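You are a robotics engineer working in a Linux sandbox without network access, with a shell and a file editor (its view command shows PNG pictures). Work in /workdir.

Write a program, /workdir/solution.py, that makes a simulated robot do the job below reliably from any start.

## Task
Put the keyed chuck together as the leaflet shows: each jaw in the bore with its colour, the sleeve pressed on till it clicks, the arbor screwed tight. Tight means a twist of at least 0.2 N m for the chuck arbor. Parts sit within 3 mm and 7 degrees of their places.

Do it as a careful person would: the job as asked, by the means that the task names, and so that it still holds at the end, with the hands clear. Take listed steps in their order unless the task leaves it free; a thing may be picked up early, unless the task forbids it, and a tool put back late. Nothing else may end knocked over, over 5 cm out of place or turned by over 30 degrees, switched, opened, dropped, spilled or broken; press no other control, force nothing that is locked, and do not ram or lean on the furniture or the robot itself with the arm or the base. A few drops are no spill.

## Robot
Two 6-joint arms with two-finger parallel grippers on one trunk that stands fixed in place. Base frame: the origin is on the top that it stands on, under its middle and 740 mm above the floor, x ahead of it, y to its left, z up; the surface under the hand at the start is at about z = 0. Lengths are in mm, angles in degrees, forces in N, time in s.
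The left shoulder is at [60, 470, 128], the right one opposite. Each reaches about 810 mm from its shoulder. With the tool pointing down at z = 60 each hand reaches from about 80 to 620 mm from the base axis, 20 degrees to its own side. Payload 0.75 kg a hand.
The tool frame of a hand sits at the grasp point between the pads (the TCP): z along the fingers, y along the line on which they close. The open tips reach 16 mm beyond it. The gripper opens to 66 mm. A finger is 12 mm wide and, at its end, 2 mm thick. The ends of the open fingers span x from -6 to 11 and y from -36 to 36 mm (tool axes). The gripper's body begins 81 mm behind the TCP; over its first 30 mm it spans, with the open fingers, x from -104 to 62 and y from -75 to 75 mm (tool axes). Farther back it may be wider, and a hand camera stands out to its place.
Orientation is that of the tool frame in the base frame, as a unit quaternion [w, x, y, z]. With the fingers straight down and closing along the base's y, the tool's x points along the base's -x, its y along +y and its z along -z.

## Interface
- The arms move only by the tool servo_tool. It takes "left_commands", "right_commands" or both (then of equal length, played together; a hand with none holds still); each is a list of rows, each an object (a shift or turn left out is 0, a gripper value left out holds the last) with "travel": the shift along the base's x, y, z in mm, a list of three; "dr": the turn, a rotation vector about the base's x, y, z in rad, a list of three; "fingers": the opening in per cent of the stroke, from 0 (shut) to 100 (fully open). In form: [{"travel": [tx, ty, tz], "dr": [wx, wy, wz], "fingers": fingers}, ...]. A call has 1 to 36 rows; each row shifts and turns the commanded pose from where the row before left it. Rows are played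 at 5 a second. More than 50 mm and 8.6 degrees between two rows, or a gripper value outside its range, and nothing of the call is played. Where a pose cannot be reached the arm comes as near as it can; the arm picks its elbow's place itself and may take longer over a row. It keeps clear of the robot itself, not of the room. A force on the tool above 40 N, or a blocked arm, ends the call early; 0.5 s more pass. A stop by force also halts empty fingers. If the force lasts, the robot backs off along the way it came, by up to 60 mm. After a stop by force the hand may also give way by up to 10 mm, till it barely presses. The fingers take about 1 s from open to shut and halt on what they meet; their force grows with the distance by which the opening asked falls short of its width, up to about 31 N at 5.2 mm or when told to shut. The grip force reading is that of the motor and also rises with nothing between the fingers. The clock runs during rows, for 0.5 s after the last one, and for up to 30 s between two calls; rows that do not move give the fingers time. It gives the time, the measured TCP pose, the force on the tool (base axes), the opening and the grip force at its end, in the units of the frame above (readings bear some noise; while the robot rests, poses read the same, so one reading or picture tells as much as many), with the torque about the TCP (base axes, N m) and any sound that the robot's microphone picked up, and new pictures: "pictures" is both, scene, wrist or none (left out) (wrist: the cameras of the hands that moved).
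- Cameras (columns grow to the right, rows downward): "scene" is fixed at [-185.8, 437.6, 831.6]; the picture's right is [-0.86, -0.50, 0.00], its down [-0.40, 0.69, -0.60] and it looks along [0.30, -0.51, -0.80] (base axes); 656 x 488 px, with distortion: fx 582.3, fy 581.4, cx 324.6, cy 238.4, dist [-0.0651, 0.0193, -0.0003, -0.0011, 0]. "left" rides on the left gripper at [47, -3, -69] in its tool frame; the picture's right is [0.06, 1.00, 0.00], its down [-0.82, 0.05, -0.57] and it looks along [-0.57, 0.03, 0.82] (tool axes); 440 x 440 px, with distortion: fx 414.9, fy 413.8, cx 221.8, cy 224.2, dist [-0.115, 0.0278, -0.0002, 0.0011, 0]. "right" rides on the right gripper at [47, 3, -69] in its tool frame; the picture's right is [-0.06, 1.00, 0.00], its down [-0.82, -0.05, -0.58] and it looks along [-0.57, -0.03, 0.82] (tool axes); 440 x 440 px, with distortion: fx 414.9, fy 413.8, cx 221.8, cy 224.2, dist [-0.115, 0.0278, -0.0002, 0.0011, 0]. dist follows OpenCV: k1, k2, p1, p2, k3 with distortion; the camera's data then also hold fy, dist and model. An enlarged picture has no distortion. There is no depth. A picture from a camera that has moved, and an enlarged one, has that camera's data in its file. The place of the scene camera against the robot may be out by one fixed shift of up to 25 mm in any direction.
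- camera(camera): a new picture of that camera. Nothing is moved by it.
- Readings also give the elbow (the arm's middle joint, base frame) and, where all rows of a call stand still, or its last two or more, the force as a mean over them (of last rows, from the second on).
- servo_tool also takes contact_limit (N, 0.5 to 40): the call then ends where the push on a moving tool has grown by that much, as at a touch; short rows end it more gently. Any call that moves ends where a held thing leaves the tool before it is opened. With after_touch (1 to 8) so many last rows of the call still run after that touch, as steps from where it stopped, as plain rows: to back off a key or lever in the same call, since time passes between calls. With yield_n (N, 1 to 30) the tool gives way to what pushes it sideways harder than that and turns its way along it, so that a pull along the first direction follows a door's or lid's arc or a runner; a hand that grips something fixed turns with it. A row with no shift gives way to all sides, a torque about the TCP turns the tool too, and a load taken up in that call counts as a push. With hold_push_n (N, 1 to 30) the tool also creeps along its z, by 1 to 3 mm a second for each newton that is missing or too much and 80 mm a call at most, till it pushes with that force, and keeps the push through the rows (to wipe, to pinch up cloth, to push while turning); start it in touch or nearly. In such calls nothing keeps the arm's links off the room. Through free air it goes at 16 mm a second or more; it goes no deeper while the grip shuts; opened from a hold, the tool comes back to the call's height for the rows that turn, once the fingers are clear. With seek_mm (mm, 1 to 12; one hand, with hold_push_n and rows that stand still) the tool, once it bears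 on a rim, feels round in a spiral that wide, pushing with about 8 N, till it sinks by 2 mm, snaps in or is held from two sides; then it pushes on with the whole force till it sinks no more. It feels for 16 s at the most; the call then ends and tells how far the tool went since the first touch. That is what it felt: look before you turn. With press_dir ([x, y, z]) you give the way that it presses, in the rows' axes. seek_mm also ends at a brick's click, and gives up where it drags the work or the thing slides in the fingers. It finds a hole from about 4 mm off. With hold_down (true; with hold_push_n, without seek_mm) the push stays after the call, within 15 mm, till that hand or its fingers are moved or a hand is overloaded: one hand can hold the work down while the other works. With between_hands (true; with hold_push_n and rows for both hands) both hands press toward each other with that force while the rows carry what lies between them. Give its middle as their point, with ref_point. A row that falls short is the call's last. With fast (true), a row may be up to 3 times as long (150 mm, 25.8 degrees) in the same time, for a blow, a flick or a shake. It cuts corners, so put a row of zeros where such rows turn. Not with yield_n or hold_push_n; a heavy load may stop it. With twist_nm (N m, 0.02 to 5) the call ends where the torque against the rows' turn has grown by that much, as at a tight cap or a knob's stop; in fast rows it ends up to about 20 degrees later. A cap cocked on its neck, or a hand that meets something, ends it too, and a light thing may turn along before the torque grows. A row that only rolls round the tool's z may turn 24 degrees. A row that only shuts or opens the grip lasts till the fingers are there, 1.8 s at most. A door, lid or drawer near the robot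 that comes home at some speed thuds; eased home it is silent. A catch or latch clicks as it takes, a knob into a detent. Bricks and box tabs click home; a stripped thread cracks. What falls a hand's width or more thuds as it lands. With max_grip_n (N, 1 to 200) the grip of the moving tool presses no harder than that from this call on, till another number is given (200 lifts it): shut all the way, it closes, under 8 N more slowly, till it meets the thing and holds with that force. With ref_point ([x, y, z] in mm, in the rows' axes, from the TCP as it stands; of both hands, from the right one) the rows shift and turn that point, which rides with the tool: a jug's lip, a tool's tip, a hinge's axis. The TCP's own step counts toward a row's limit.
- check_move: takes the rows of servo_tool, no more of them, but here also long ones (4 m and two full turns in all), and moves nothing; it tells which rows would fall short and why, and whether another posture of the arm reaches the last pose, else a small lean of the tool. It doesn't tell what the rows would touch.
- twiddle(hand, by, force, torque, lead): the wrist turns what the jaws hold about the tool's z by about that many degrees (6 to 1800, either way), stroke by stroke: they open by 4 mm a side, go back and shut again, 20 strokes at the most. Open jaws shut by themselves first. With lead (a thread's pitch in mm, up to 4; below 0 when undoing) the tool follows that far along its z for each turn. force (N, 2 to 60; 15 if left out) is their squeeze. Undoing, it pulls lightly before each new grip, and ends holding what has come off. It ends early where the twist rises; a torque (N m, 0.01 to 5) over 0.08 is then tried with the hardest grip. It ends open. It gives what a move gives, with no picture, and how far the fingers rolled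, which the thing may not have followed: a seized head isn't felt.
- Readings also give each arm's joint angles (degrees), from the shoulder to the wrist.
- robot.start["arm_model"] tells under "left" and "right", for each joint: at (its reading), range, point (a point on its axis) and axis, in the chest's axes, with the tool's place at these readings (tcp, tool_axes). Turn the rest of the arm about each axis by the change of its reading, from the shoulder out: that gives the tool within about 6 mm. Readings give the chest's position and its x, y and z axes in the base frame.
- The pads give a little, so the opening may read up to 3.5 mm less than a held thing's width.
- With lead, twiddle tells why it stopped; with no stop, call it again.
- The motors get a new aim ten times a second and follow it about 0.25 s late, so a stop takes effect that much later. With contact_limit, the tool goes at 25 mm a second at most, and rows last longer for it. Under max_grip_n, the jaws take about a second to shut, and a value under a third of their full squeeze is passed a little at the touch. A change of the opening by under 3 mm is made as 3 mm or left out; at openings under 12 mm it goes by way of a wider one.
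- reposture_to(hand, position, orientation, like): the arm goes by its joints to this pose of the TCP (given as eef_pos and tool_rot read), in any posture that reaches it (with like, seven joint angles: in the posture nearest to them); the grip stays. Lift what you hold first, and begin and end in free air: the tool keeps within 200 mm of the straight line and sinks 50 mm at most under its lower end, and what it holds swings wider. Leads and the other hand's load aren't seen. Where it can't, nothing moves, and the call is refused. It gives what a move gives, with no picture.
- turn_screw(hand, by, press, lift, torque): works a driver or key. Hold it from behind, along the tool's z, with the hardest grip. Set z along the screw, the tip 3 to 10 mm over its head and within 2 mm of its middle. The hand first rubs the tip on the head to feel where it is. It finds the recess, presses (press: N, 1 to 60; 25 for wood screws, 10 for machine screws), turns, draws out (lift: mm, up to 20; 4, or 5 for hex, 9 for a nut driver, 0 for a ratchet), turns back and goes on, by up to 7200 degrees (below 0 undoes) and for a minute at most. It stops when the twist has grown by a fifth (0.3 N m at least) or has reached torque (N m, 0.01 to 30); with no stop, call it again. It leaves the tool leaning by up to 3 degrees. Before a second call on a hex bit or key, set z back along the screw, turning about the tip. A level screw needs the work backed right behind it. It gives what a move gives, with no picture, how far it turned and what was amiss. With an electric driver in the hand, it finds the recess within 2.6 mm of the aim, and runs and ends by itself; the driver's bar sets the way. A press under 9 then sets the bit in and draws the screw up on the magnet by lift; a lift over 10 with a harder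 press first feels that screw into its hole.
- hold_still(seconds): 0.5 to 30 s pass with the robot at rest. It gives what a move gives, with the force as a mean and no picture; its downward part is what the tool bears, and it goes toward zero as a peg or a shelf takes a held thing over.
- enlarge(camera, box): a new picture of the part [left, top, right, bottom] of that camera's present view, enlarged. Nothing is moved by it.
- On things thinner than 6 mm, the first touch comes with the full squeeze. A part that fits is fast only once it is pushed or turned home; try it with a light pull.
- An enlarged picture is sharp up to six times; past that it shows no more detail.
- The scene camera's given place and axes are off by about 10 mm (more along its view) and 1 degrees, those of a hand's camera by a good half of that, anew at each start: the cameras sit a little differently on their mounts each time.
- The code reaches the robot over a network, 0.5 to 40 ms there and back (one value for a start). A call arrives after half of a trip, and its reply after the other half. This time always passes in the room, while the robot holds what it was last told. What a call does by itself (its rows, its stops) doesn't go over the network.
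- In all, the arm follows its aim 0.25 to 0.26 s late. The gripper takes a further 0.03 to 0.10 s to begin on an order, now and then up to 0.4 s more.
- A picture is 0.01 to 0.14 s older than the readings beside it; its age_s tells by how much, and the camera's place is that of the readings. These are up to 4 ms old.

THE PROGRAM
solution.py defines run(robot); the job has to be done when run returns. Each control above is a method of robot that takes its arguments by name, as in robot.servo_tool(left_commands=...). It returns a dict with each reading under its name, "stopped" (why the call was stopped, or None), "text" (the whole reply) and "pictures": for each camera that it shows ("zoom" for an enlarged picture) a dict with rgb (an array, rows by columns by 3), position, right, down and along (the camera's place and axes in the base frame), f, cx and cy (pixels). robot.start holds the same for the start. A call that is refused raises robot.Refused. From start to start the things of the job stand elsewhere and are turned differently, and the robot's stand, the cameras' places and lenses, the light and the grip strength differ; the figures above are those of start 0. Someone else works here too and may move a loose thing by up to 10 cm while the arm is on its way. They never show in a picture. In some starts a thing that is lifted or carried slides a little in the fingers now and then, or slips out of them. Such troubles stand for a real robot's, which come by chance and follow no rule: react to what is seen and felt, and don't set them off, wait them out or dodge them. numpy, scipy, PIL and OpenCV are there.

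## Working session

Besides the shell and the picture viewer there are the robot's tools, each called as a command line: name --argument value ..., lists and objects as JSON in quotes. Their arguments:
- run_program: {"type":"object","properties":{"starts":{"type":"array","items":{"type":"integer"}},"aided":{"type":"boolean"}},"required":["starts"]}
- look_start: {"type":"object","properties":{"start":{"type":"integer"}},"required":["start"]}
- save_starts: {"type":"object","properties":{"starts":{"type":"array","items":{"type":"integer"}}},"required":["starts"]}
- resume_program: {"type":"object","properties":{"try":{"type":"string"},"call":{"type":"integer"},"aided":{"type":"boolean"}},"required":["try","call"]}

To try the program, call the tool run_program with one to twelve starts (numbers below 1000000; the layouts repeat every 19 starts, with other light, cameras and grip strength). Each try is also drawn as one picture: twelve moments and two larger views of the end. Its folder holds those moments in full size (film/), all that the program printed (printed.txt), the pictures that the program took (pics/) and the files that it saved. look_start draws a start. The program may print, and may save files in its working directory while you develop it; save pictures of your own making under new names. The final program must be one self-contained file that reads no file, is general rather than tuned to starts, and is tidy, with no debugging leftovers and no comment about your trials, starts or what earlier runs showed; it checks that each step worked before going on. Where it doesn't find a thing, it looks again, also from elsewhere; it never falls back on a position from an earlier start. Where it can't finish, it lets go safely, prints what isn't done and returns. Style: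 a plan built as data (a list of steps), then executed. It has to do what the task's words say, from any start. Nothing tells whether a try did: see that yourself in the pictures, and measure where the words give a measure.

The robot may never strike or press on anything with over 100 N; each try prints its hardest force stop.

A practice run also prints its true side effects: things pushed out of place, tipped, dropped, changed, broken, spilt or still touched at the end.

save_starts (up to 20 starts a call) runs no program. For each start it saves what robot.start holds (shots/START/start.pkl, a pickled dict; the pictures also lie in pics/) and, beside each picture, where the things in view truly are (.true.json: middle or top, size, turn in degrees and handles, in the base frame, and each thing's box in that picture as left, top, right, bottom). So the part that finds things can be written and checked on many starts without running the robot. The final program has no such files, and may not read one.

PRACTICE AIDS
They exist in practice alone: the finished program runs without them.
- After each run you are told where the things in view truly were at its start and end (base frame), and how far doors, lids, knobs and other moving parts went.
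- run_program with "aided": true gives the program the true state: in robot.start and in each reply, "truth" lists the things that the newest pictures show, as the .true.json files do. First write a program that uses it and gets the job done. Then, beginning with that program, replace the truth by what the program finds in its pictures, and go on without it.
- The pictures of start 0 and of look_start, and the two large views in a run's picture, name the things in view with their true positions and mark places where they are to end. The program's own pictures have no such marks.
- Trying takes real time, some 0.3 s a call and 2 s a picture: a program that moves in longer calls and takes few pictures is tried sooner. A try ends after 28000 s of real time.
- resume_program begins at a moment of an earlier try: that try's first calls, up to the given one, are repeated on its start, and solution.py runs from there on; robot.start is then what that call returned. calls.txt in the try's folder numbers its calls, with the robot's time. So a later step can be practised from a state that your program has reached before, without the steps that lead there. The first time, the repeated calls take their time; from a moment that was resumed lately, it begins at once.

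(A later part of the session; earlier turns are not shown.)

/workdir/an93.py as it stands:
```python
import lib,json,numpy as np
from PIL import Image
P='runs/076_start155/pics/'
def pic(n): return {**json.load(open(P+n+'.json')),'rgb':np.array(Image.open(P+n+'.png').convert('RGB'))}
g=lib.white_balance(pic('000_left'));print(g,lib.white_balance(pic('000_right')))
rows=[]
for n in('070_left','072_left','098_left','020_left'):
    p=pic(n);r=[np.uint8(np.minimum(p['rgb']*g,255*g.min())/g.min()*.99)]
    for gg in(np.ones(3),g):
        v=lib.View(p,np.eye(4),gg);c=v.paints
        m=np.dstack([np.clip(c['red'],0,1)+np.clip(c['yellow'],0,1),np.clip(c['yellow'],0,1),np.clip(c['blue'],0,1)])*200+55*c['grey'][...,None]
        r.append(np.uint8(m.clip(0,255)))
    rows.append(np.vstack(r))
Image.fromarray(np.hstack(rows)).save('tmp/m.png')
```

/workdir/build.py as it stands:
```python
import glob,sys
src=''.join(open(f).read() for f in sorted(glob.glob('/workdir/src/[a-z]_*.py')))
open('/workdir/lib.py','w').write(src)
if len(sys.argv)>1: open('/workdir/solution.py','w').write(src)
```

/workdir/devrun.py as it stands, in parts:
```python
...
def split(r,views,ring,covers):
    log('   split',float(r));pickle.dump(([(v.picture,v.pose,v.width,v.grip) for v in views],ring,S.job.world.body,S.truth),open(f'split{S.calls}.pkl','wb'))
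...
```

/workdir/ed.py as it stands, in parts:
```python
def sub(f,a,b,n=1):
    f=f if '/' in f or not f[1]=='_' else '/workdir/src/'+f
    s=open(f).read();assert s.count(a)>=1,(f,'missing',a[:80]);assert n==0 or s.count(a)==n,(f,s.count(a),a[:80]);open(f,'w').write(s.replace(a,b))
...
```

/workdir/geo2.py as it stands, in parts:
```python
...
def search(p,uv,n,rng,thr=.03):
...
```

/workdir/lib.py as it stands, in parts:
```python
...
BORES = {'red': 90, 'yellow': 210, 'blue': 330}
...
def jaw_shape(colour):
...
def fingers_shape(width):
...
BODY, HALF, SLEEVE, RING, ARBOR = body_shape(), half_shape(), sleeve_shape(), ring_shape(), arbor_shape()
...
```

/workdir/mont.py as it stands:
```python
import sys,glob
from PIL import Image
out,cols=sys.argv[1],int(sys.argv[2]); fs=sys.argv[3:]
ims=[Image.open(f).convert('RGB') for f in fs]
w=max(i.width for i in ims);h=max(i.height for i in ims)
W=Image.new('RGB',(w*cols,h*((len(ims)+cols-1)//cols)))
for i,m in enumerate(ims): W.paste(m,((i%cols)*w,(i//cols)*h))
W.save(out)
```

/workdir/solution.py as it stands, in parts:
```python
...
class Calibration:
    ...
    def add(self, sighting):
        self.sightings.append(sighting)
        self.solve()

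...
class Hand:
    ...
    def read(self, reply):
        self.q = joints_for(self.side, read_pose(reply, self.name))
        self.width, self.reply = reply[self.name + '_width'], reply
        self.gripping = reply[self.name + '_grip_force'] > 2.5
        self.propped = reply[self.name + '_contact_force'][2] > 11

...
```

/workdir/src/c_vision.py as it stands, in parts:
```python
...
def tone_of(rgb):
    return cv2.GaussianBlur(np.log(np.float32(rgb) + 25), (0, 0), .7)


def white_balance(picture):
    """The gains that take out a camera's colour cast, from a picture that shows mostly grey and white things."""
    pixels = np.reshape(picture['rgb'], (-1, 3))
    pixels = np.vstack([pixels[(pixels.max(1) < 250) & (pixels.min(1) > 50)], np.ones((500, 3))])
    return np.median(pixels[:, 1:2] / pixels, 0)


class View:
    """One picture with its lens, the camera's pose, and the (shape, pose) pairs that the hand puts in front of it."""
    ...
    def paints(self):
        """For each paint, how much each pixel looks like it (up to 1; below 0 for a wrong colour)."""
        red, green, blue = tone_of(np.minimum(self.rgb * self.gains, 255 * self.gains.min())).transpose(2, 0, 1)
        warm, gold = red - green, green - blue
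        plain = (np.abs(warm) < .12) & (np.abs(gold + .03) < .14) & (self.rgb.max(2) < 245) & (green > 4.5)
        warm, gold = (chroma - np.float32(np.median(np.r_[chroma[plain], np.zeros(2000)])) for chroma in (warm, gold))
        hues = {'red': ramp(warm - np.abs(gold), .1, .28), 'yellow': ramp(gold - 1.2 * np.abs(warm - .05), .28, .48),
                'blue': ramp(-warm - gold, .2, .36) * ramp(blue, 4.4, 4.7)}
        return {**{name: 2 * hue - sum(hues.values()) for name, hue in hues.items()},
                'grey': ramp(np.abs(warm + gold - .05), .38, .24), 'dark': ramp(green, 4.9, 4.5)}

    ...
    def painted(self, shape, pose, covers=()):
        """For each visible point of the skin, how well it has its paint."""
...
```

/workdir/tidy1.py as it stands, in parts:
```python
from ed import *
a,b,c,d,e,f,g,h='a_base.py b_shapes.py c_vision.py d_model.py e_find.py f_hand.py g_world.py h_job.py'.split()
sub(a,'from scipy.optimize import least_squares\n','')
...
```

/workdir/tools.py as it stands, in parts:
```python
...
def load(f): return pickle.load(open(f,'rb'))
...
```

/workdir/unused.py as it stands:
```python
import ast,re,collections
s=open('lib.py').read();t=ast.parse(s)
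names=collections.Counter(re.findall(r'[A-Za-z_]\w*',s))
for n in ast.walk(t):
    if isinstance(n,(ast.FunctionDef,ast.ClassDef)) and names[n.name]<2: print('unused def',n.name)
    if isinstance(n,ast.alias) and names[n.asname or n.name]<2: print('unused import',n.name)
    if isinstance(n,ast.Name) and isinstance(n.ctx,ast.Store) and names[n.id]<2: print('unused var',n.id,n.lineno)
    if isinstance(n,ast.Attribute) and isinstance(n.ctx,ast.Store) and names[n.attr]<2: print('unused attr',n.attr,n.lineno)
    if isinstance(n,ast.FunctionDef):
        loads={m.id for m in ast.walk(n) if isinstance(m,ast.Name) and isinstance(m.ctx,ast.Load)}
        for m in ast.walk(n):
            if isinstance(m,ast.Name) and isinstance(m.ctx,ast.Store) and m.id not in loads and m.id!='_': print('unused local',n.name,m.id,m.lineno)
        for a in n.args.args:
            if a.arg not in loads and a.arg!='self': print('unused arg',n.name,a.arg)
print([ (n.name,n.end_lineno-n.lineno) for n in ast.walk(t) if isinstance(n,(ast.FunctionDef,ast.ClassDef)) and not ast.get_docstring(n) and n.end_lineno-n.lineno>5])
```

View /workdir/tmp/m.png

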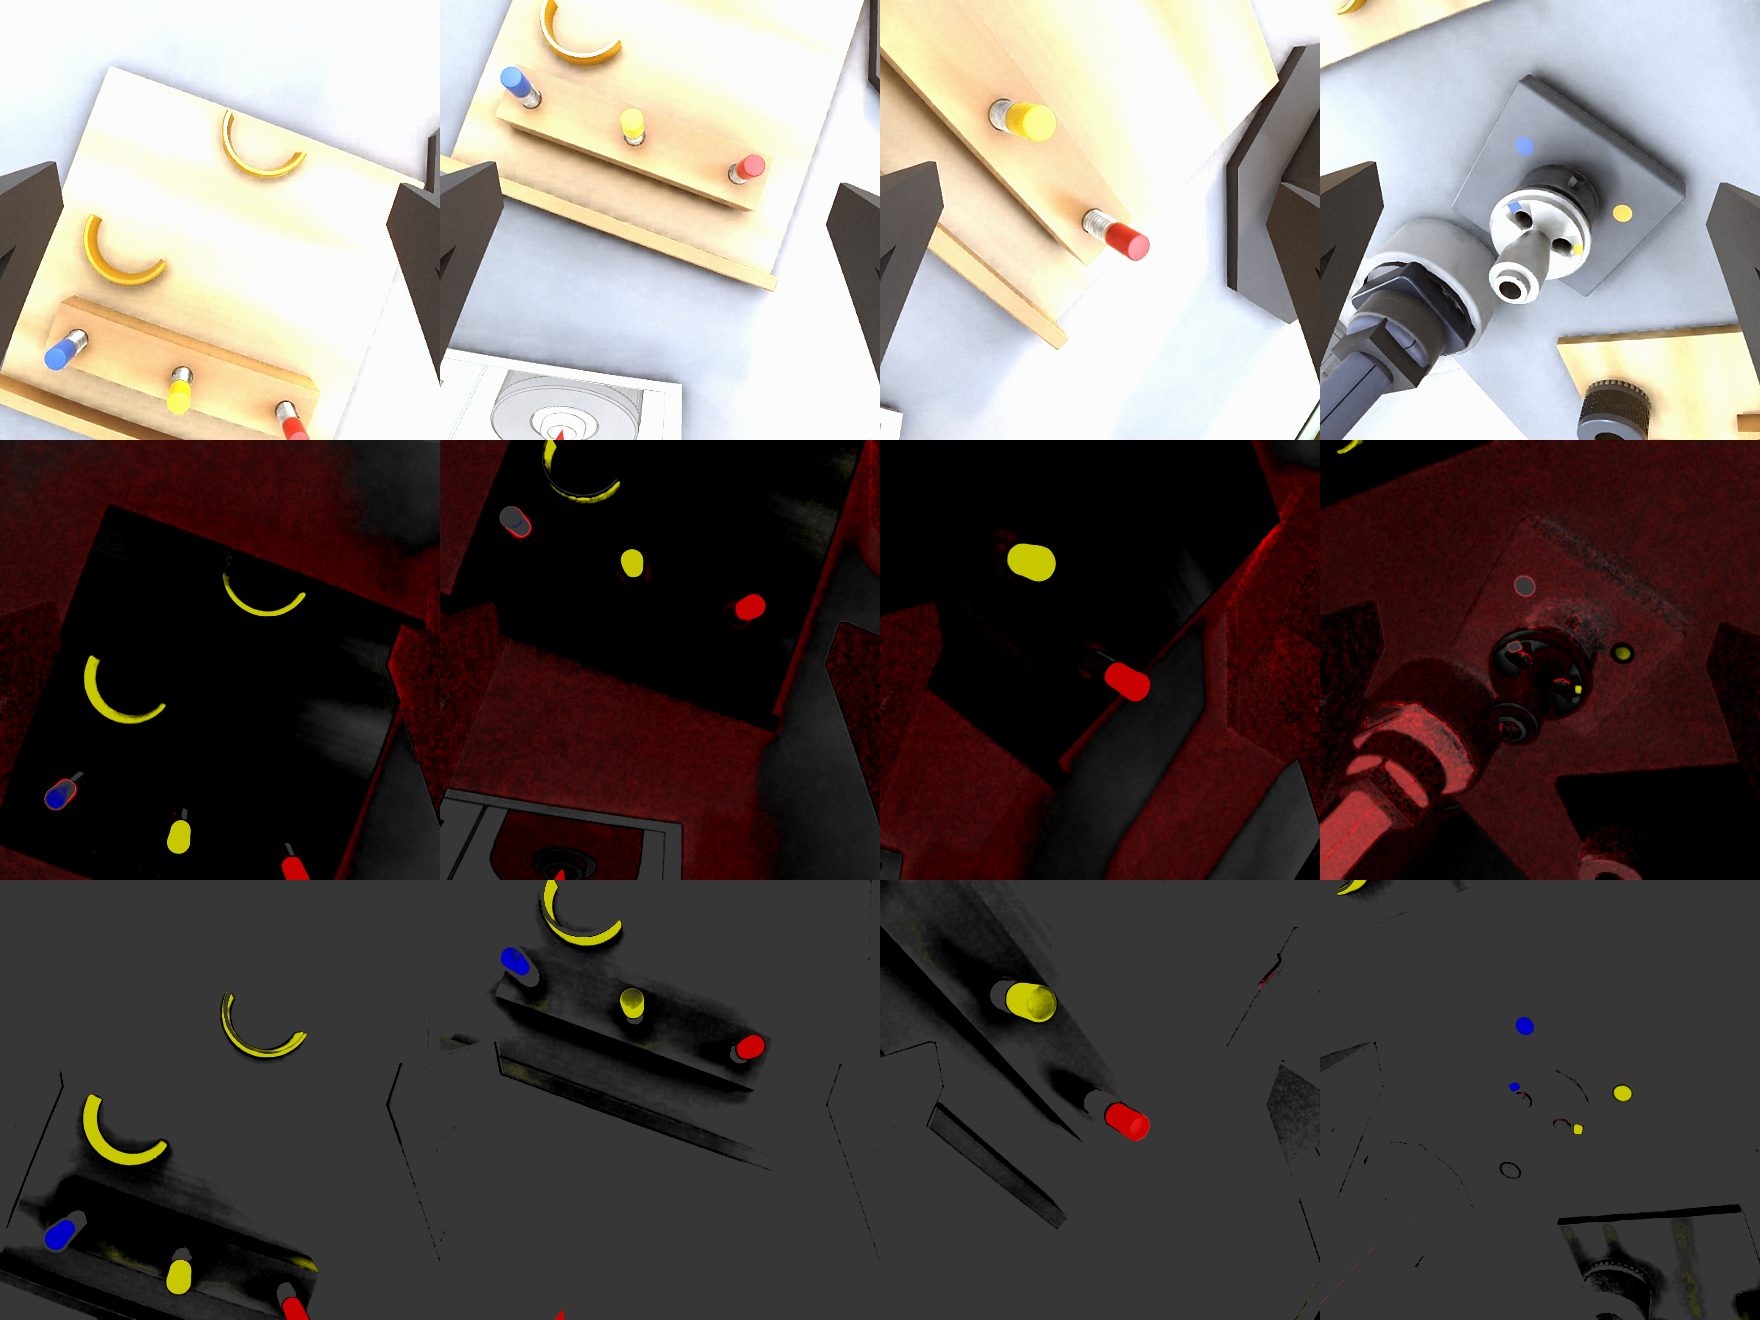

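```bash
cd /workdir && python - <<'E'
from ed import *
sub('c_vision.py',"        red, green, blue = tone_of(np.minimum(self.rgb * self.gains, 255 * self.gains.min())).transpose(2, 0, 1)\n",
"""        balanced = self.rgb * self.gains
        red, green, blue = tone_of(np.where(self.rgb > 250, balanced.max(2)[..., None], balanced)).transpose(2, 0, 1)
""")
E
python build.py; python an93.py; cat > an94.py <<'E'
# paint values of parts at their fitted poses under artificial casts
from tools import *
import lib,json
from PIL import Image
SH={'HALF':HALF,'SLEEVE':SLEEVE,'RING':RING,'ARBOR':ARBOR,'BODY':BODY};J={c:jaw_shape(c) for c in BORES}
VAR={'old':None,'new':(1,1,1),'orange':(1.38,1,.8),'cyan':(.72,1,1.2),'green':(.85,1.1,.85),'dim.6':(.6,.6,.6),'dim.45':(.45,.45,.45),'hot':(1.35,1.35,1.35)}
R={}
for run in sorted(glob.glob('runs/072_*')):
    F=load(run+'/fits.pkl');st={s:np.array(Image.open(f'{run}/pics/000_{s}.png').convert('RGB')) for s in('left','right')}
    seen={}
    for n,name,pose,who in F:
        if who=='pick' or who=='see_body' and n%9==0: seen[n,name]=pose
    for (n,name),pose in seen.items():
        d=load(f'{run}/v{n:03d}.pkl');key=name;shape=SH.get(name)
        for var,g in VAR.items():
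            t=lambda a:np.uint8(np.clip(a*np.array(g or 1),0,255))
            v=lib.View({**d['pic'],'rgb':t(np.array(d['pic']['rgb']))},d['pose'],np.ones(3) if g is None else lib.white_balance({'rgb':t(st[d['hand']])}))
            v.covers=[(fingers_shape(d['width']),d['grip'])];P=d['pose']@pose
            if shape is None:
                key=max(J,key=lambda c:v.painted(J[c],P).mean());shape=J[key]
            p=v.painted(shape,P)
            if len(p)>3: R.setdefault(key,{}).setdefault(var,[]).append((p.sum()+.5)/(len(p)+1))
for k,r in R.items(): print(f'{k:7s}',len(r['old']),' '.join(f'{var} {np.mean(x):.2f}/{np.min(x):.2f}' for var,x in r.items()))
E
python an94.py
```

```text
[0.70229008 1.         1.25806452] [1.02941176 1.         0.98518519]
BODY    57 old 0.79/-0.02 new 0.79/-0.02 orange 0.78/-0.02 cyan 0.76/-0.02 green 0.79/-0.03 dim.6 0.78/-0.01 dim.45 0.76/0.00 hot 0.66/-0.03
red     8 old 0.88/0.56 new 0.88/0.56 orange 0.84/0.53 cyan 0.88/0.56 green 0.88/0.56 dim.6 0.88/0.56 dim.45 0.89/0.56 hot 0.85/0.54
yellow  8 old 0.78/0.50 new 0.77/0.51 orange 0.73/0.51 cyan 0.75/0.49 green 0.77/0.52 dim.6 0.76/0.46 dim.45 0.73/0.44 hot 0.57/0.25
blue    8 old 0.78/0.62 new 0.78/0.62 orange 0.80/0.65 cyan 0.76/0.52 green 0.80/0.63 dim.6 0.71/0.55 dim.45 0.61/0.44 hot 0.75/0.53
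HALF    32 old 0.69/0.02 new 0.69/0.02 orange 0.73/0.02 cyan 0.69/0.02 green 0.70/0.02 dim.6 0.63/0.02 dim.45 0.58/0.02 hot 0.69/0.02
SLEEVE  8 old 0.93/0.71 new 0.93/0.71 orange 0.93/0.71 cyan 0.93/0.71 green 0.93/0.69 dim.6 0.98/0.95 dim.45 0.98/0.98 hot 0.93/0.68
RING    8 old 0.59/0.19 new 0.59/0.19 orange 0.60/0.20 cyan 0.59/0.22 green 0.60/0.24 dim.6 0.50/0.08 dim.45 0.44/0.04 hot 0.48/0.21
ARBOR   13 old 0.97/0.89 new 0.98/0.92 orange 0.98/0.93 cyan 0.98/0.92 green 0.97/0.91 dim.6 0.98/0.93 dim.45 0.98/0.96 hot 0.98/0.94
```

View /workdir/tmp/m.png

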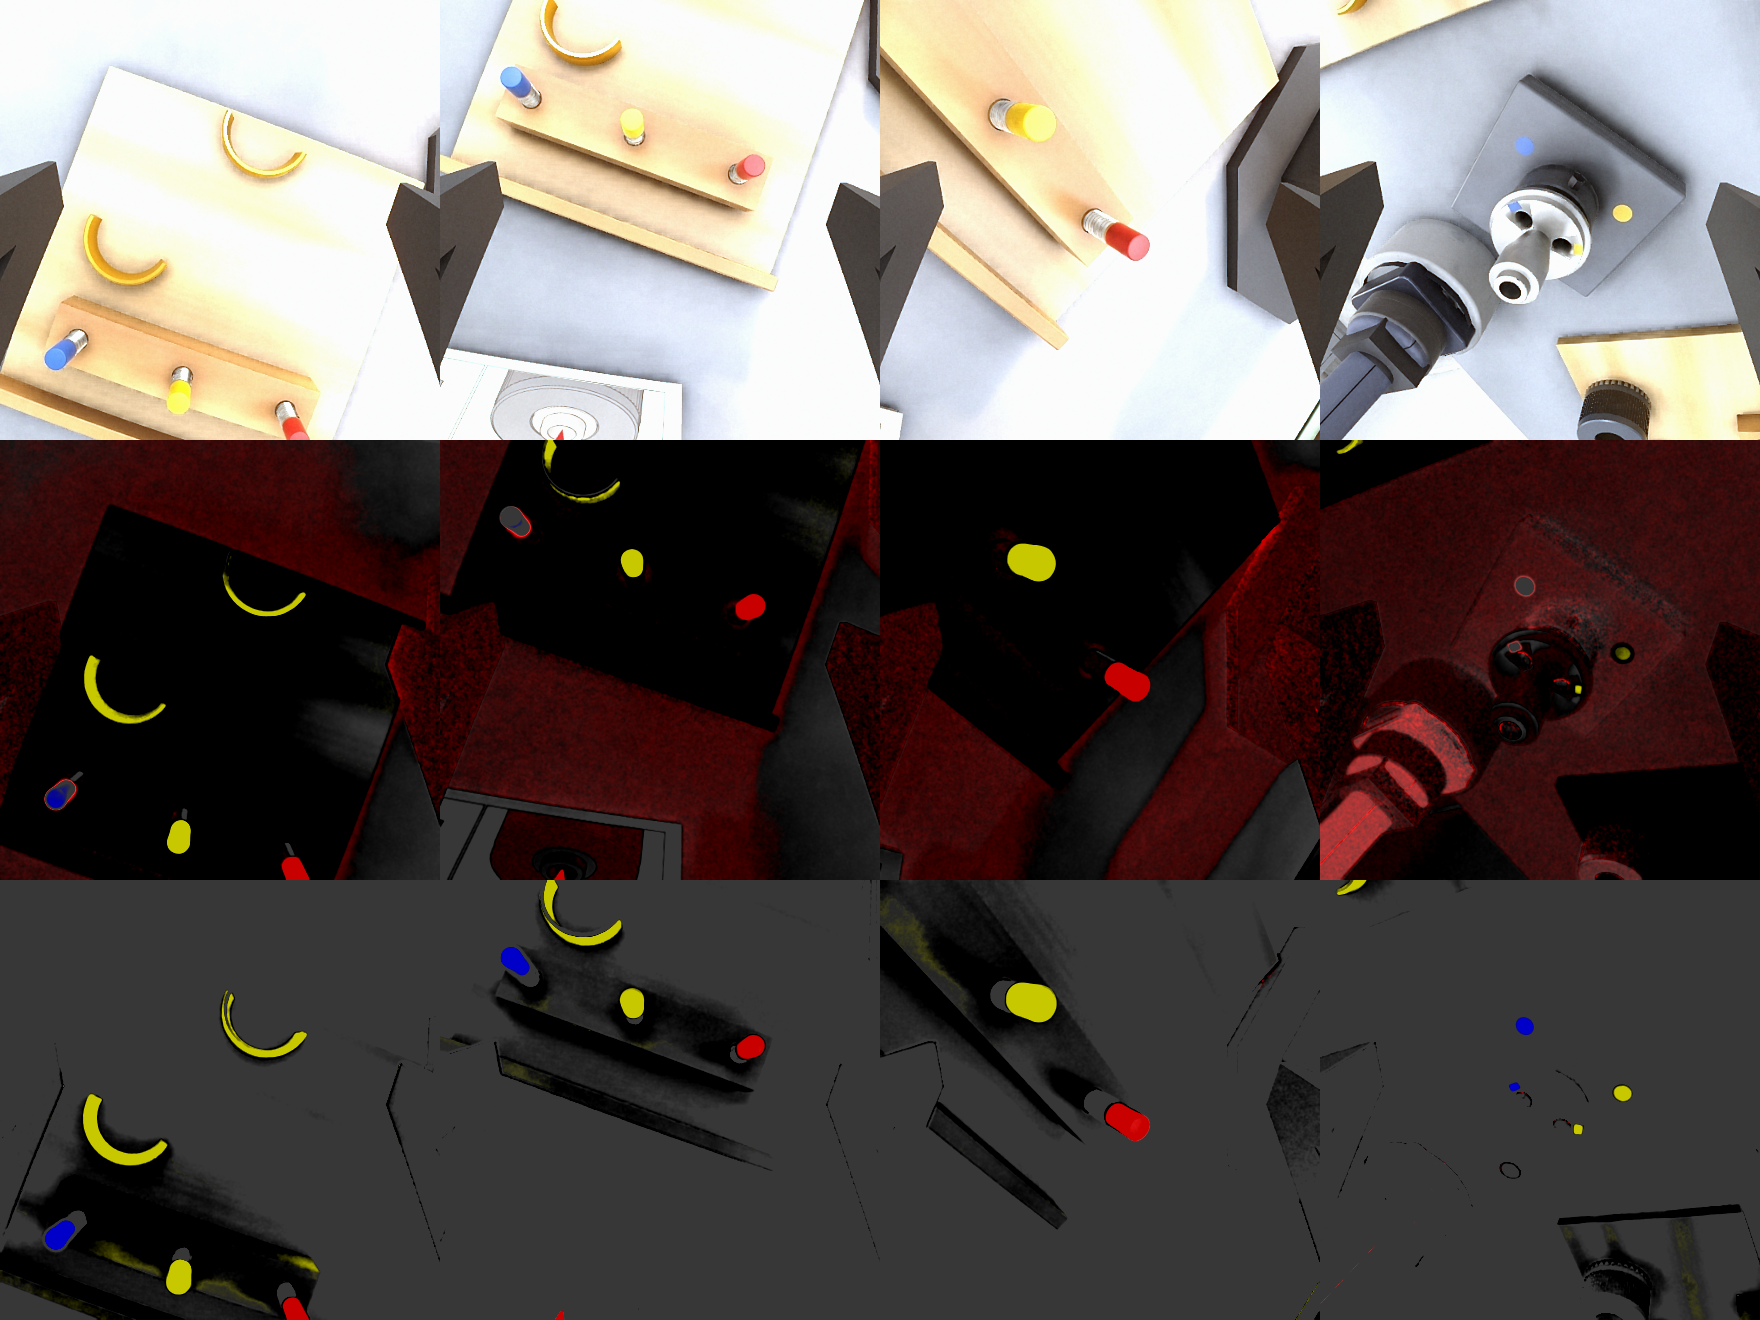

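```bash
cd /workdir && python - <<'E'
import glob,re
R={}
for f in sorted(glob.glob('runs/06[9]*/out.txt')+glob.glob('runs/07*/out.txt')):
    L=open(f).read().split('\n');run=f.split('/')[1];done=set()
    for i,l in enumerate(L):
        m=re.search(r'\] locate (.*?) cpu',l)
        if m and m[1] not in done:
            done.add(m[1]);best=[]
            for x in L[i+1:]:
                if 'MOVE' in x or 'TROUBLE' in x or ' scan ' in x: break
                k=re.search(r'found \w+ ([\d.]+)',x)
                if k: best.append(float(k[1]))
            if best: R.setdefault(m[1],[]).append((max(best),run))
for k,v in R.items(): print(k,len(v),sorted(v)[:4],'median',sorted(v)[len(v)//2][0])
E
python build.py x && python -m py_compile solution.py && awk 'length>120' solution.py | wc -l && python unused.py; cp solution.py tmp/solution_v4.py; rm -rf tmp/src_v4; cp -r src tmp/src_v4
```

```text
red jaw 32 [(0.67, '069_start118'), (0.67, '070_start118'), (0.67, '071_start118'), (0.68, '071_start133')] median 0.73
yellow jaw 30 [(0.09, '072_start137'), (0.6, '070_start118'), (0.63, '072_start141'), (0.64, '070_start126')] median 0.72
blue jaw 31 [(0.67, '069_start118'), (0.7, '070_start126'), (0.7, '071_start118'), (0.71, '069_start121')] median 0.73
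first nut half 28 [(0.17, '071_start133'), (0.57, '069_start118'), (0.6, '070_start126'), (0.61, '071_start118')] median 0.68
second nut half 27 [(0.02, '072_start141'), (0.3, '069_start118'), (0.34, '071_start118'), (0.56, '070_start127')] median 0.67
sleeve 23 [(0.7, '072_start141'), (0.72, '072_start134'), (0.72, '072_start136'), (0.73, '072_start139')] median 0.77
back ring 23 [(0.53, '070_start126'), (0.56, '072_start134'), (0.57, '070_start123'), (0.57, '070_start128')] median 0.67
arbor 21 [(0.17, '072_start138'), (0.49, '072_start137'), (0.56, '071_start125'), (0.57, '071_start133')] median 0.62
0
unused local forget level 617
unused local forget level 618
[('body_shape', 15), ('jaw_shape', 6), ('arbor_shape', 7), ('fingers_shape', 8), ('make_parts', 16), ('run', 9), ('__init__', 7), ('edges', 9), ('__init__', 6), ('project', 8), ('__init__', 16), ('level', 10), ('sighting', 6), ('solve', 15), ('__init__', 6), ('view_in', 6), ('__init__', 6), ('look_at', 7)]
```

run_program --starts '[155,1006,1038,1059,1049,162,167,168]'

```text
start 155: the program ran to its end; ended at 1619 s after 728 calls; force stops 0; side effects: none; picture: runs/080_start155/film.png
truly, at the start (base frame, mm): chuck body on its stand middle [129.0, 21.0, 50.0], turned 116.0 degrees; red chuck jaw middle [170.0, 286.0, 36.0], turned -106.0 degrees; yellow chuck jaw middle [154.0, 233.0, 36.0], turned -106.0 degrees; blue chuck jaw middle [139.0, 180.0, 36.0], turned -106.0 degrees; split nut half middle [38.0, 264.0, 14.0], turned -25.0 degrees; split nut half middle [99.0, 194.0, 14.0], turned -30.0 degrees; back ring middle [76.0, -243.0, 20.0], turned -102.0 degrees; knurled sleeve middle [69.0, -167.0, 28.0], turned 163.0 degrees; chuck arbor middle [74.0, -325.0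, 12.0], turned -131.0 degrees; chuck leaflet middle [367.0, 51.0, 133.0], turned -95.0 degrees; sleeve board middle [126.0, -204.0, 13.0], turned -102.0 degrees; jaw board middle [111.0, 246.0, 16.0], turned -106.0 degrees
truly, at the end (base frame, mm): chuck body on its stand middle [177.0, -21.0, 50.0], turned 112.0 degrees; red chuck jaw middle [165.0, -26.0, 56.0], turned 49.0 degrees; yellow chuck jaw middle [187.0, -29.0, 56.0], turned -119.0 degrees; blue chuck jaw middle [178.0, -8.0, 56.0], turned -105.0 degrees; split nut half middle [173.0, -10.0, 67.0], turned 109.0 degrees; split nut half middle [181.0, -32.0, 67.0], turned -70.0 degrees; back ring middle [176.0, -21.0, 99.0], turned -80.0 degrees; knurled sleeve middle [177.0, -21.0, 76.0], turned -148.0 degrees; chuck arbor middle [177.0, -21.0, 120.0], turned 25.0 degrees; jaw board middle [111.0, 246.0, 16.0], turned -106.0 degrees; sleeve board middle [125.0, -204.0, 13.0], turned -102.0 degrees; chuck leaflet middle [369.0, 49.0, 133.0], turned -94.0 degrees
red jaw: the red jaw cannot be fitted as it is held
the chuck is assembled

start 1006: the program ran to its end; ended at 1254 s after 561 calls; force stops 0; side effects: none; picture: runs/080_start1006/film.png
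truly, at the start (base frame, mm): chuck body on its stand middle [142.0, 23.0, 50.0], turned -114.0 degrees; red chuck jaw middle [206.0, 285.0, 36.0], turned -92.0 degrees; yellow chuck jaw middle [204.0, 230.0, 36.0], turned -92.0 degrees; blue chuck jaw middle [202.0, 175.0, 36.0], turned -92.0 degrees; split nut half middle [149.0, 195.0, 14.0], turned 50.0 degrees; split nut half middle [90.0, 132.0, 12.0], turned 112.0 degrees; back ring middle [105.0, -233.0, 20.0], turned -90.0 degrees; knurled sleeve middle [158.0, -101.0, 28.0], turned 172.0 degrees; chuck arbor middle [211.0, -200.0, 39.0], turned -64.0 degrees; chuck leaflet middle [405.0, 58.0, 133.0], turned -91.0 degrees; sleeve board middle [144.0, -185.0, 13.0], turned -90.0 degrees; jaw board middle [159.0, 231.0, 16.0], turned -92.0 degrees
truly, at the end (base frame, mm): chuck body on its stand middle [142.0, 23.0, 50.0], turned -114.0 degrees; red chuck jaw middle [153.0, 18.0, 56.0], turned -120.0 degrees; yellow chuck jaw middle [141.0, 36.0, 56.0], turned 101.0 degrees; blue chuck jaw middle [132.0, 15.0, 56.0], turned -117.0 degrees; split nut half middle [137.0, 12.0, 67.0], turned -115.0 degrees; split nut half middle [148.0, 34.0, 67.0], turned 62.0 degrees; back ring middle [141.0, 23.0, 99.0], turned -94.0 degrees; knurled sleeve middle [142.0, 23.0, 76.0], turned 134.0 degrees; chuck arbor middle [142.0, 23.0, 120.0], turned -88.0 degrees; jaw board middle [159.0, 232.0, 16.0], turned -92.0 degrees; sleeve board middle [144.0, -185.0, 13.0], turned -90.0 degrees; chuck leaflet middle [405.0, 58.0, 133.0], turned -91.0 degrees
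the chuck is assembled

start 1038: the program ran to its end; ended at 892 s after 307 calls; force stops 0; side effects: none; picture: runs/080_start1038/film.png
truly, at the start (base frame, mm): chuck body on its stand middle [188.0, 10.0, 50.0], turned -9.0 degrees; red chuck jaw middle [210.0, 253.0, 36.0], turned -83.0 degrees; yellow chuck jaw middle [217.0, 198.0, 36.0], turned -83.0 degrees; blue chuck jaw middle [223.0, 143.0, 36.0], turned -83.0 degrees; split nut half middle [98.0, 167.0, 14.0], turned -23.0 degrees; split nut half middle [131.0, 289.0, 11.0], turned 112.0 degrees; back ring middle [116.0, -224.0, 20.0], turned -92.0 degrees; knurled sleeve middle [175.0, -118.0, 28.0], turned 173.0 degrees; chuck arbor middle [216.0, -288.0, 14.0], turned -97.0 degrees; chuck leaflet middle [401.0, -13.0, 133.0], turned -92.0 degrees; jaw board middle [172.0, 193.0, 16.0], turned -83.0 degrees; sleeve board middle [158.0, -178.0, 13.0], turned -92.0 degrees
truly, at the end (base frame, mm): chuck body on its stand middle [188.0, 10.0, 50.0], turned -9.0 degrees; red chuck jaw middle [189.0, 22.0, 56.0], turned 173.0 degrees; yellow chuck jaw middle [240.0, 211.0, 14.0], turned 23.0 degrees; blue chuck jaw middle [223.0, 143.0, 36.0], turned -83.0 degrees; split nut half middle [98.0, 167.0, 14.0], turned -23.0 degrees; split nut half middle [130.0, 289.0, 11.0], turned 110.0 degrees; back ring middle [116.0, -224.0, 20.0], turned -92.0 degrees; knurled sleeve middle [175.0, -118.0, 28.0], turned 173.0 degrees; chuck arbor middle [216.0, -288.0, 14.0], turned -97.0 degrees; jaw board middle [172.0, 193.0, 16.0], turned -83.0 degrees; sleeve board middle [158.0, -178.0, 13.0], turned -92.0 degrees
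yellow jaw: the yellow jaw cannot be fitted as it is held
yellow jaw: no hand can take the yellow jaw
yellow jaw: no hand can take the yellow jaw
yellow jaw: no hand can take the yellow jaw
yellow jaw: the fingers did not close properly on the yellow jaw
yellow jaw: no hand can take the yellow jaw
yellow jaw: no hand can take the yellow jaw
yellow jaw: no hand can take the yellow jaw
yellow jaw: no hand can take the yellow jaw
yellow jaw: the fingers did not close properly on the yellow jaw
yellow jaw: no hand can take the yellow jaw
yellow jaw: the fingers did not close properly on the yellow jaw
not done: yellow jaw, blue jaw, first nut half, second nut half, closing of the nut, sleeve, click of the sleeve, back ring, arbor, tightening of the arbor

start 1059: the program ran to its end; ended at 1189 s after 541 calls; force stops 0; side effects: none; picture: runs/080_start1059/film.png
truly, at the start (base frame, mm): chuck body on its stand middle [186.0, 7.0, 50.0], turned 79.0 degrees; red chuck jaw middle [211.0, 252.0, 36.0], turned -110.0 degrees; yellow chuck jaw middle [192.0, 200.0, 36.0], turned -110.0 degrees; blue chuck jaw middle [173.0, 149.0, 36.0], turned -110.0 degrees; split nut half middle [216.0, 297.0, 12.0], turned 83.0 degrees; split nut half middle [80.0, 296.0, 13.0], turned -109.0 degrees; back ring middle [119.0, -232.0, 20.0], turned -93.0 degrees; knurled sleeve middle [68.0, -165.0, 28.0], turned 10.0 degrees; chuck arbor middle [171.0, -270.0, 22.0], turned 105.0 degrees; chuck leaflet middle [398.0, 72.0, 133.0], turned -93.0 degrees; sleeve board middle [161.0, -186.0, 13.0], turned -93.0 degrees; jaw board middle [150.0, 216.0, 16.0], turned -110.0 degrees
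truly, at the end (base frame, mm): chuck body on its stand middle [185.0, 7.0, 50.0], turned 79.0 degrees; red chuck jaw middle [173.0, 10.0, 56.0], turned 163.0 degrees; blue chuck jaw middle [194.0, 16.0, 56.0], turned 22.0 degrees; split nut half middle [184.0, -5.0, 67.0], turned -102.0 degrees; split nut half middle [188.0, 19.0, 67.0], turned 78.0 degrees; back ring middle [186.0, 7.0, 99.0], turned -83.0 degrees; knurled sleeve middle [185.0, 7.0, 76.0], turned 27.0 degrees; chuck arbor middle [185.0, 7.0, 120.0], turned -83.0 degrees; jaw board middle [150.0, 217.0, 16.0], turned -110.0 degrees; sleeve board middle [161.0, -186.0, 13.0], turned -93.0 degrees; chuck leaflet middle [398.0, 72.0, 133.0], turned -93.0 degrees
the chuck is assembled

start 1049: the program ran to its end; ended at 1170 s after 530 calls; force stops 0; side effects: none; picture: runs/080_start1049/film.png
truly, at the start (base frame, mm): chuck body on its stand middle [160.0, 9.0, 50.0], turned 68.0 degrees; red chuck jaw middle [212.0, 291.0, 36.0], turned -85.0 degrees; yellow chuck jaw middle [217.0, 236.0, 36.0], turned -85.0 degrees; blue chuck jaw middle [222.0, 182.0, 36.0], turned -85.0 degrees; split nut half middle [164.0, 212.0, 14.0], turned -177.0 degrees; split nut half middle [106.0, 147.0, 14.0], turned -112.0 degrees; back ring middle [37.0, -238.0, 20.0], turned -97.0 degrees; knurled sleeve middle [133.0, -141.0, 28.0], turned -87.0 degrees; chuck arbor middle [55.0, -311.0, 14.0], turned -103.0 degrees; chuck leaflet middle [415.0, 40.0, 133.0], turned -94.0 degrees; jaw board middle [172.0, 232.0, 16.0], turned -85.0 degrees; sleeve board middle [83.0, -195.0, 13.0], turned -97.0 degrees
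truly, at the end (base frame, mm): chuck body on its stand middle [160.0, 9.0, 50.0], turned 68.0 degrees; yellow chuck jaw middle [162.0, -3.0, 56.0], turned 133.0 degrees; blue chuck jaw middle [170.0, 17.0, 56.0], turned -114.0 degrees; split nut half middle [156.0, -1.0, 67.0], turned -112.0 degrees; split nut half middle [165.0, 21.0, 67.0], turned 68.0 degrees; back ring middle [160.0, 9.0, 99.0], turned -92.0 degrees; knurled sleeve middle [160.0, 9.0, 76.0], turned -39.0 degrees; chuck arbor middle [160.0, 9.0, 120.0], turned -100.0 degrees; jaw board middle [172.0, 232.0, 16.0], turned -85.0 degrees; sleeve board middle [83.0, -195.0, 13.0], turned -97.0 degrees
the chuck is assembled

start 162: the program ran to its end; ended at 1338 s after 627 calls; force stops 0; side effects: none; picture: runs/080_start162/film.png
truly, at the start (base frame, mm): chuck body on its stand middle [188.0, -25.0, 50.0], turned 165.0 degrees; red chuck jaw middle [202.0, 210.0, 36.0], turned -99.0 degrees; yellow chuck jaw middle [194.0, 155.0, 36.0], turned -99.0 degrees; blue chuck jaw middle [186.0, 101.0, 36.0], turned -99.0 degrees; split nut half middle [139.0, 288.0, 5.0], turned -106.0 degrees; split nut half middle [29.0, 113.0, 12.0], turned -130.0 degrees; back ring middle [82.0, -294.0, 20.0], turned -87.0 degrees; knurled sleeve middle [163.0, -152.0, 28.0], turned 57.0 degrees; chuck arbor middle [147.0, -334.0, 22.0], turned -72.0 degrees; chuck leaflet middle [411.0, 50.0, 133.0], turned -84.0 degrees; jaw board middle [149.0, 162.0, 16.0], turned -99.0 degrees; sleeve board middle [120.0, -244.0, 13.0], turned -87.0 degrees
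truly, at the end (base frame, mm): chuck body on its stand middle [188.0, -25.0, 50.0], turned 165.0 degrees; yellow chuck jaw middle [200.0, -22.0, 56.0], turned -97.0 degrees; blue chuck jaw middle [179.0, -16.0, 56.0], turned -76.0 degrees; split nut half middle [200.0, -28.0, 67.0], turned -13.0 degrees; split nut half middle [175.0, -21.0, 67.0], turned 162.0 degrees; back ring middle [187.0, -25.0, 99.0], turned -60.0 degrees; knurled sleeve middle [188.0, -25.0, 76.0], turned 124.0 degrees; chuck arbor middle [188.0, -25.0, 120.0], turned -103.0 degrees; sleeve board middle [120.0, -244.0, 13.0], turned -87.0 degrees; jaw board middle [149.0, 163.0, 16.0], turned -98.0 degrees; chuck leaflet middle [411.0, 50.0, 133.0], turned -84.0 degrees
first nut half: the left arm was stopped: stopped in row 5 (left hand): the held thing left the tool; the commanded pose is now the measured one
the chuck is assembled

start 167: the program ran to its end; ended at 1372 s after 622 calls; force stops 0; side effects: none; picture: runs/080_start167/film.png
truly, at the start (base frame, mm): chuck body on its stand middle [132.0, -6.0, 50.0], turned -94.0 degrees; red chuck jaw middle [200.0, 288.0, 36.0], turned -93.0 degrees; yellow chuck jaw middle [197.0, 233.0, 36.0], turned -93.0 degrees; blue chuck jaw middle [195.0, 178.0, 36.0], turned -93.0 degrees; split nut half middle [110.0, 137.0, 12.0], turned -159.0 degrees; split nut half middle [70.0, 286.0, 14.0], turned 23.0 degrees; back ring middle [79.0, -280.0, 20.0], turned -67.0 degrees; knurled sleeve middle [105.0, -144.0, 28.0], turned 101.0 degrees; chuck arbor middle [108.0, -211.0, 22.0], turned -76.0 degrees; chuck leaflet middle [377.0, 51.0, 133.0], turned -86.0 degrees; sleeve board middle [96.0, -220.0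, 13.0], turned -67.0 degrees; jaw board middle [152.0, 235.0, 16.0], turned -93.0 degrees
truly, at the end (base frame, mm): chuck body on its stand middle [132.0, -6.0, 50.0], turned -94.0 degrees; red chuck jaw middle [145.0, -7.0, 56.0], turned -159.0 degrees; yellow chuck jaw middle [126.0, 5.0, 56.0], turned 33.0 degrees; split nut half middle [133.0, 6.0, 67.0], turned 87.0 degrees; split nut half middle [131.0, -19.0, 67.0], turned -94.0 degrees; back ring middle [132.0, -7.0, 99.0], turned -83.0 degrees; knurled sleeve middle [132.0, -6.0, 76.0], turned 139.0 degrees; chuck arbor middle [132.0, -6.0, 120.0], turned 2.0 degrees; jaw board middle [152.0, 235.0, 16.0], turned -92.0 degrees; sleeve board middle [96.0, -220.0, 13.0], turned -67.0 degrees; chuck leaflet middle [377.0, 51.0, 133.0], turned -86.0 degrees
the chuck is assembled

start 168: the program ran to its end; ended at 1275 s after 555 calls; force stops 0; side effects: none; picture: runs/080_start168/film.png
truly, at the start (base frame, mm): chuck body on its stand middle [146.0, 55.0, 50.0], turned -85.0 degrees; red chuck jaw middle [207.0, 302.0, 36.0], turned -94.0 degrees; yellow chuck jaw middle [204.0, 247.0, 36.0], turned -94.0 degrees; blue chuck jaw middle [200.0, 192.0, 36.0], turned -94.0 degrees; split nut half middle [173.0, 336.0, 14.0], turned 162.0 degrees; split nut half middle [60.0, 210.0, 14.0], turned -3.0 degrees; back ring middle [76.0, -264.0, 20.0], turned -85.0 degrees; knurled sleeve middle [105.0, -141.0, 28.0], turned -67.0 degrees; chuck arbor middle [189.0, -251.0, 22.0], turned 96.0 degrees; chuck leaflet middle [396.0, 95.0, 133.0], turned -90.0 degrees; jaw board middle [159.0, 250.0, 16.0], turned -94.0 degrees; sleeve board middle [112.0, -213.0, 13.0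], turned -85.0 degrees
truly, at the end (base frame, mm): chuck body on its stand middle [146.0, 55.0, 50.0], turned -85.0 degrees; red chuck jaw middle [158.0, 57.0, 56.0], turned 178.0 degrees; yellow chuck jaw middle [138.0, 66.0, 56.0], turned -175.0 degrees; blue chuck jaw middle [140.0, 44.0, 56.0], turned -138.0 degrees; split nut half middle [147.0, 43.0, 67.0], turned -84.0 degrees; split nut half middle [144.0, 68.0, 67.0], turned 97.0 degrees; back ring middle [145.0, 56.0, 99.0], turned -95.0 degrees; knurled sleeve middle [146.0, 55.0, 76.0], turned -96.0 degrees; chuck arbor middle [146.0, 55.0, 120.0], turned -17.0 degrees; jaw board middle [158.0, 250.0, 16.0], turned -94.0 degrees; sleeve board middle [112.0, -212.0, 13.0], turned -85.0 degrees; chuck leaflet middle [396.0, 95.0, 133.0], turned -90.0 degrees
the chuck is assembled
```

```bash
cd /workdir; P=runs/080_start1038/pics; ls $P/*.png | sed 's/.*\///' | sed -n '36,80p' | tr '\n' ' '; sed -n 100,175p runs/080_start1038/calls.txt | awk '{printf "%s:%s%s ", $1,$2,substr($4,1,2)}'; python - <<'E'
import glob,subprocess
fs=sorted(glob.glob('/workdir/runs/080_start1038/pics/*_left.png'))
print([f[-12:] for f in fs[27:43]])
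subprocess.run(['python','mont.py','tmp/m.png','4',*fs[27:43]])
E
```

```text
093_right.png 097_left.png 099_left.png 103_left.png 111_left.png 113_left.png 115_left.png 119_left.png 128_left.png 133_left.png 135_left.png 138_left.png 140_left.png 143_left.png 153_left.png 157_left.png 160_left.png 163_left.png 169_left.png 188_left.png 202_left.png 204_left.png 206_left.png 208_left.png 210_left.png 213_left.png 215_left.png 217_left.png 219_left.png 221_left.png 223_left.png 225_left.png 227_left.png 229_left.png 232_left.png 234_left.png 236_left.png 238_left.png 243_left.png 245_left.png 250_left.png 252_left.png 257_left.png 259_left.png 262_left.png 100:240.9se 101:242.7se 102:244.4se 103:245.9se 104:246.7se 105:246.7ca 106:248.9se 107:251.2se 108:254.1se 109:255.4se 110:255.4ca 111:259.5se 112:259.5ca 113:263.6se 114:263.6ca 115:266.8se 116:266.8ca 117:271.9se 118:276.5se 119:276.6ca 120:278.6se 121:280.1se 122:282.1se 123:283.4se 124:284.8se 125:286.1se 126:287.3se 127:289.8se 128:289.9ca 129:299.4se 130:301.4se 131:301.4ca 132:304.3se 133:305.7se 134:305.7ca 135:308.8se 136:310.1se 137:310.2ca 138:313.6se 139:315.3se 140:316.9se 141:317.6se 142:317.6ca 143:320.8se 144:322.4se 145:324.1se 146:325.6se 147:327.4se 148:329.1se 149:330.9se 150:332.6se 151:333.4se 152:335.1se 153:336.5se 154:338.1se 155:338.9se 156:339.6se 157:348.0se 158:350.3se 159:350.4ca 160:353.0se 161:354.4se 162:356.1se 163:357.9se 164:359.6se 165:361.6se 166:362.3se 167:363.2se 168:365.4se 169:366.1se 170:368.4se 171:369.8se 172:369.8ca 173:373.5se 174:373.6ca 175:383.9se ['138_left.png', '140_left.png', '143_left.png', '153_left.png', '157_left.png', '160_left.png', '163_left.png', '169_left.png', '188_left.png', '202_left.png', '204_left.png', '206_left.png', '208_left.png', '210_left.png',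 '213_left.png', '215_left.png']
```

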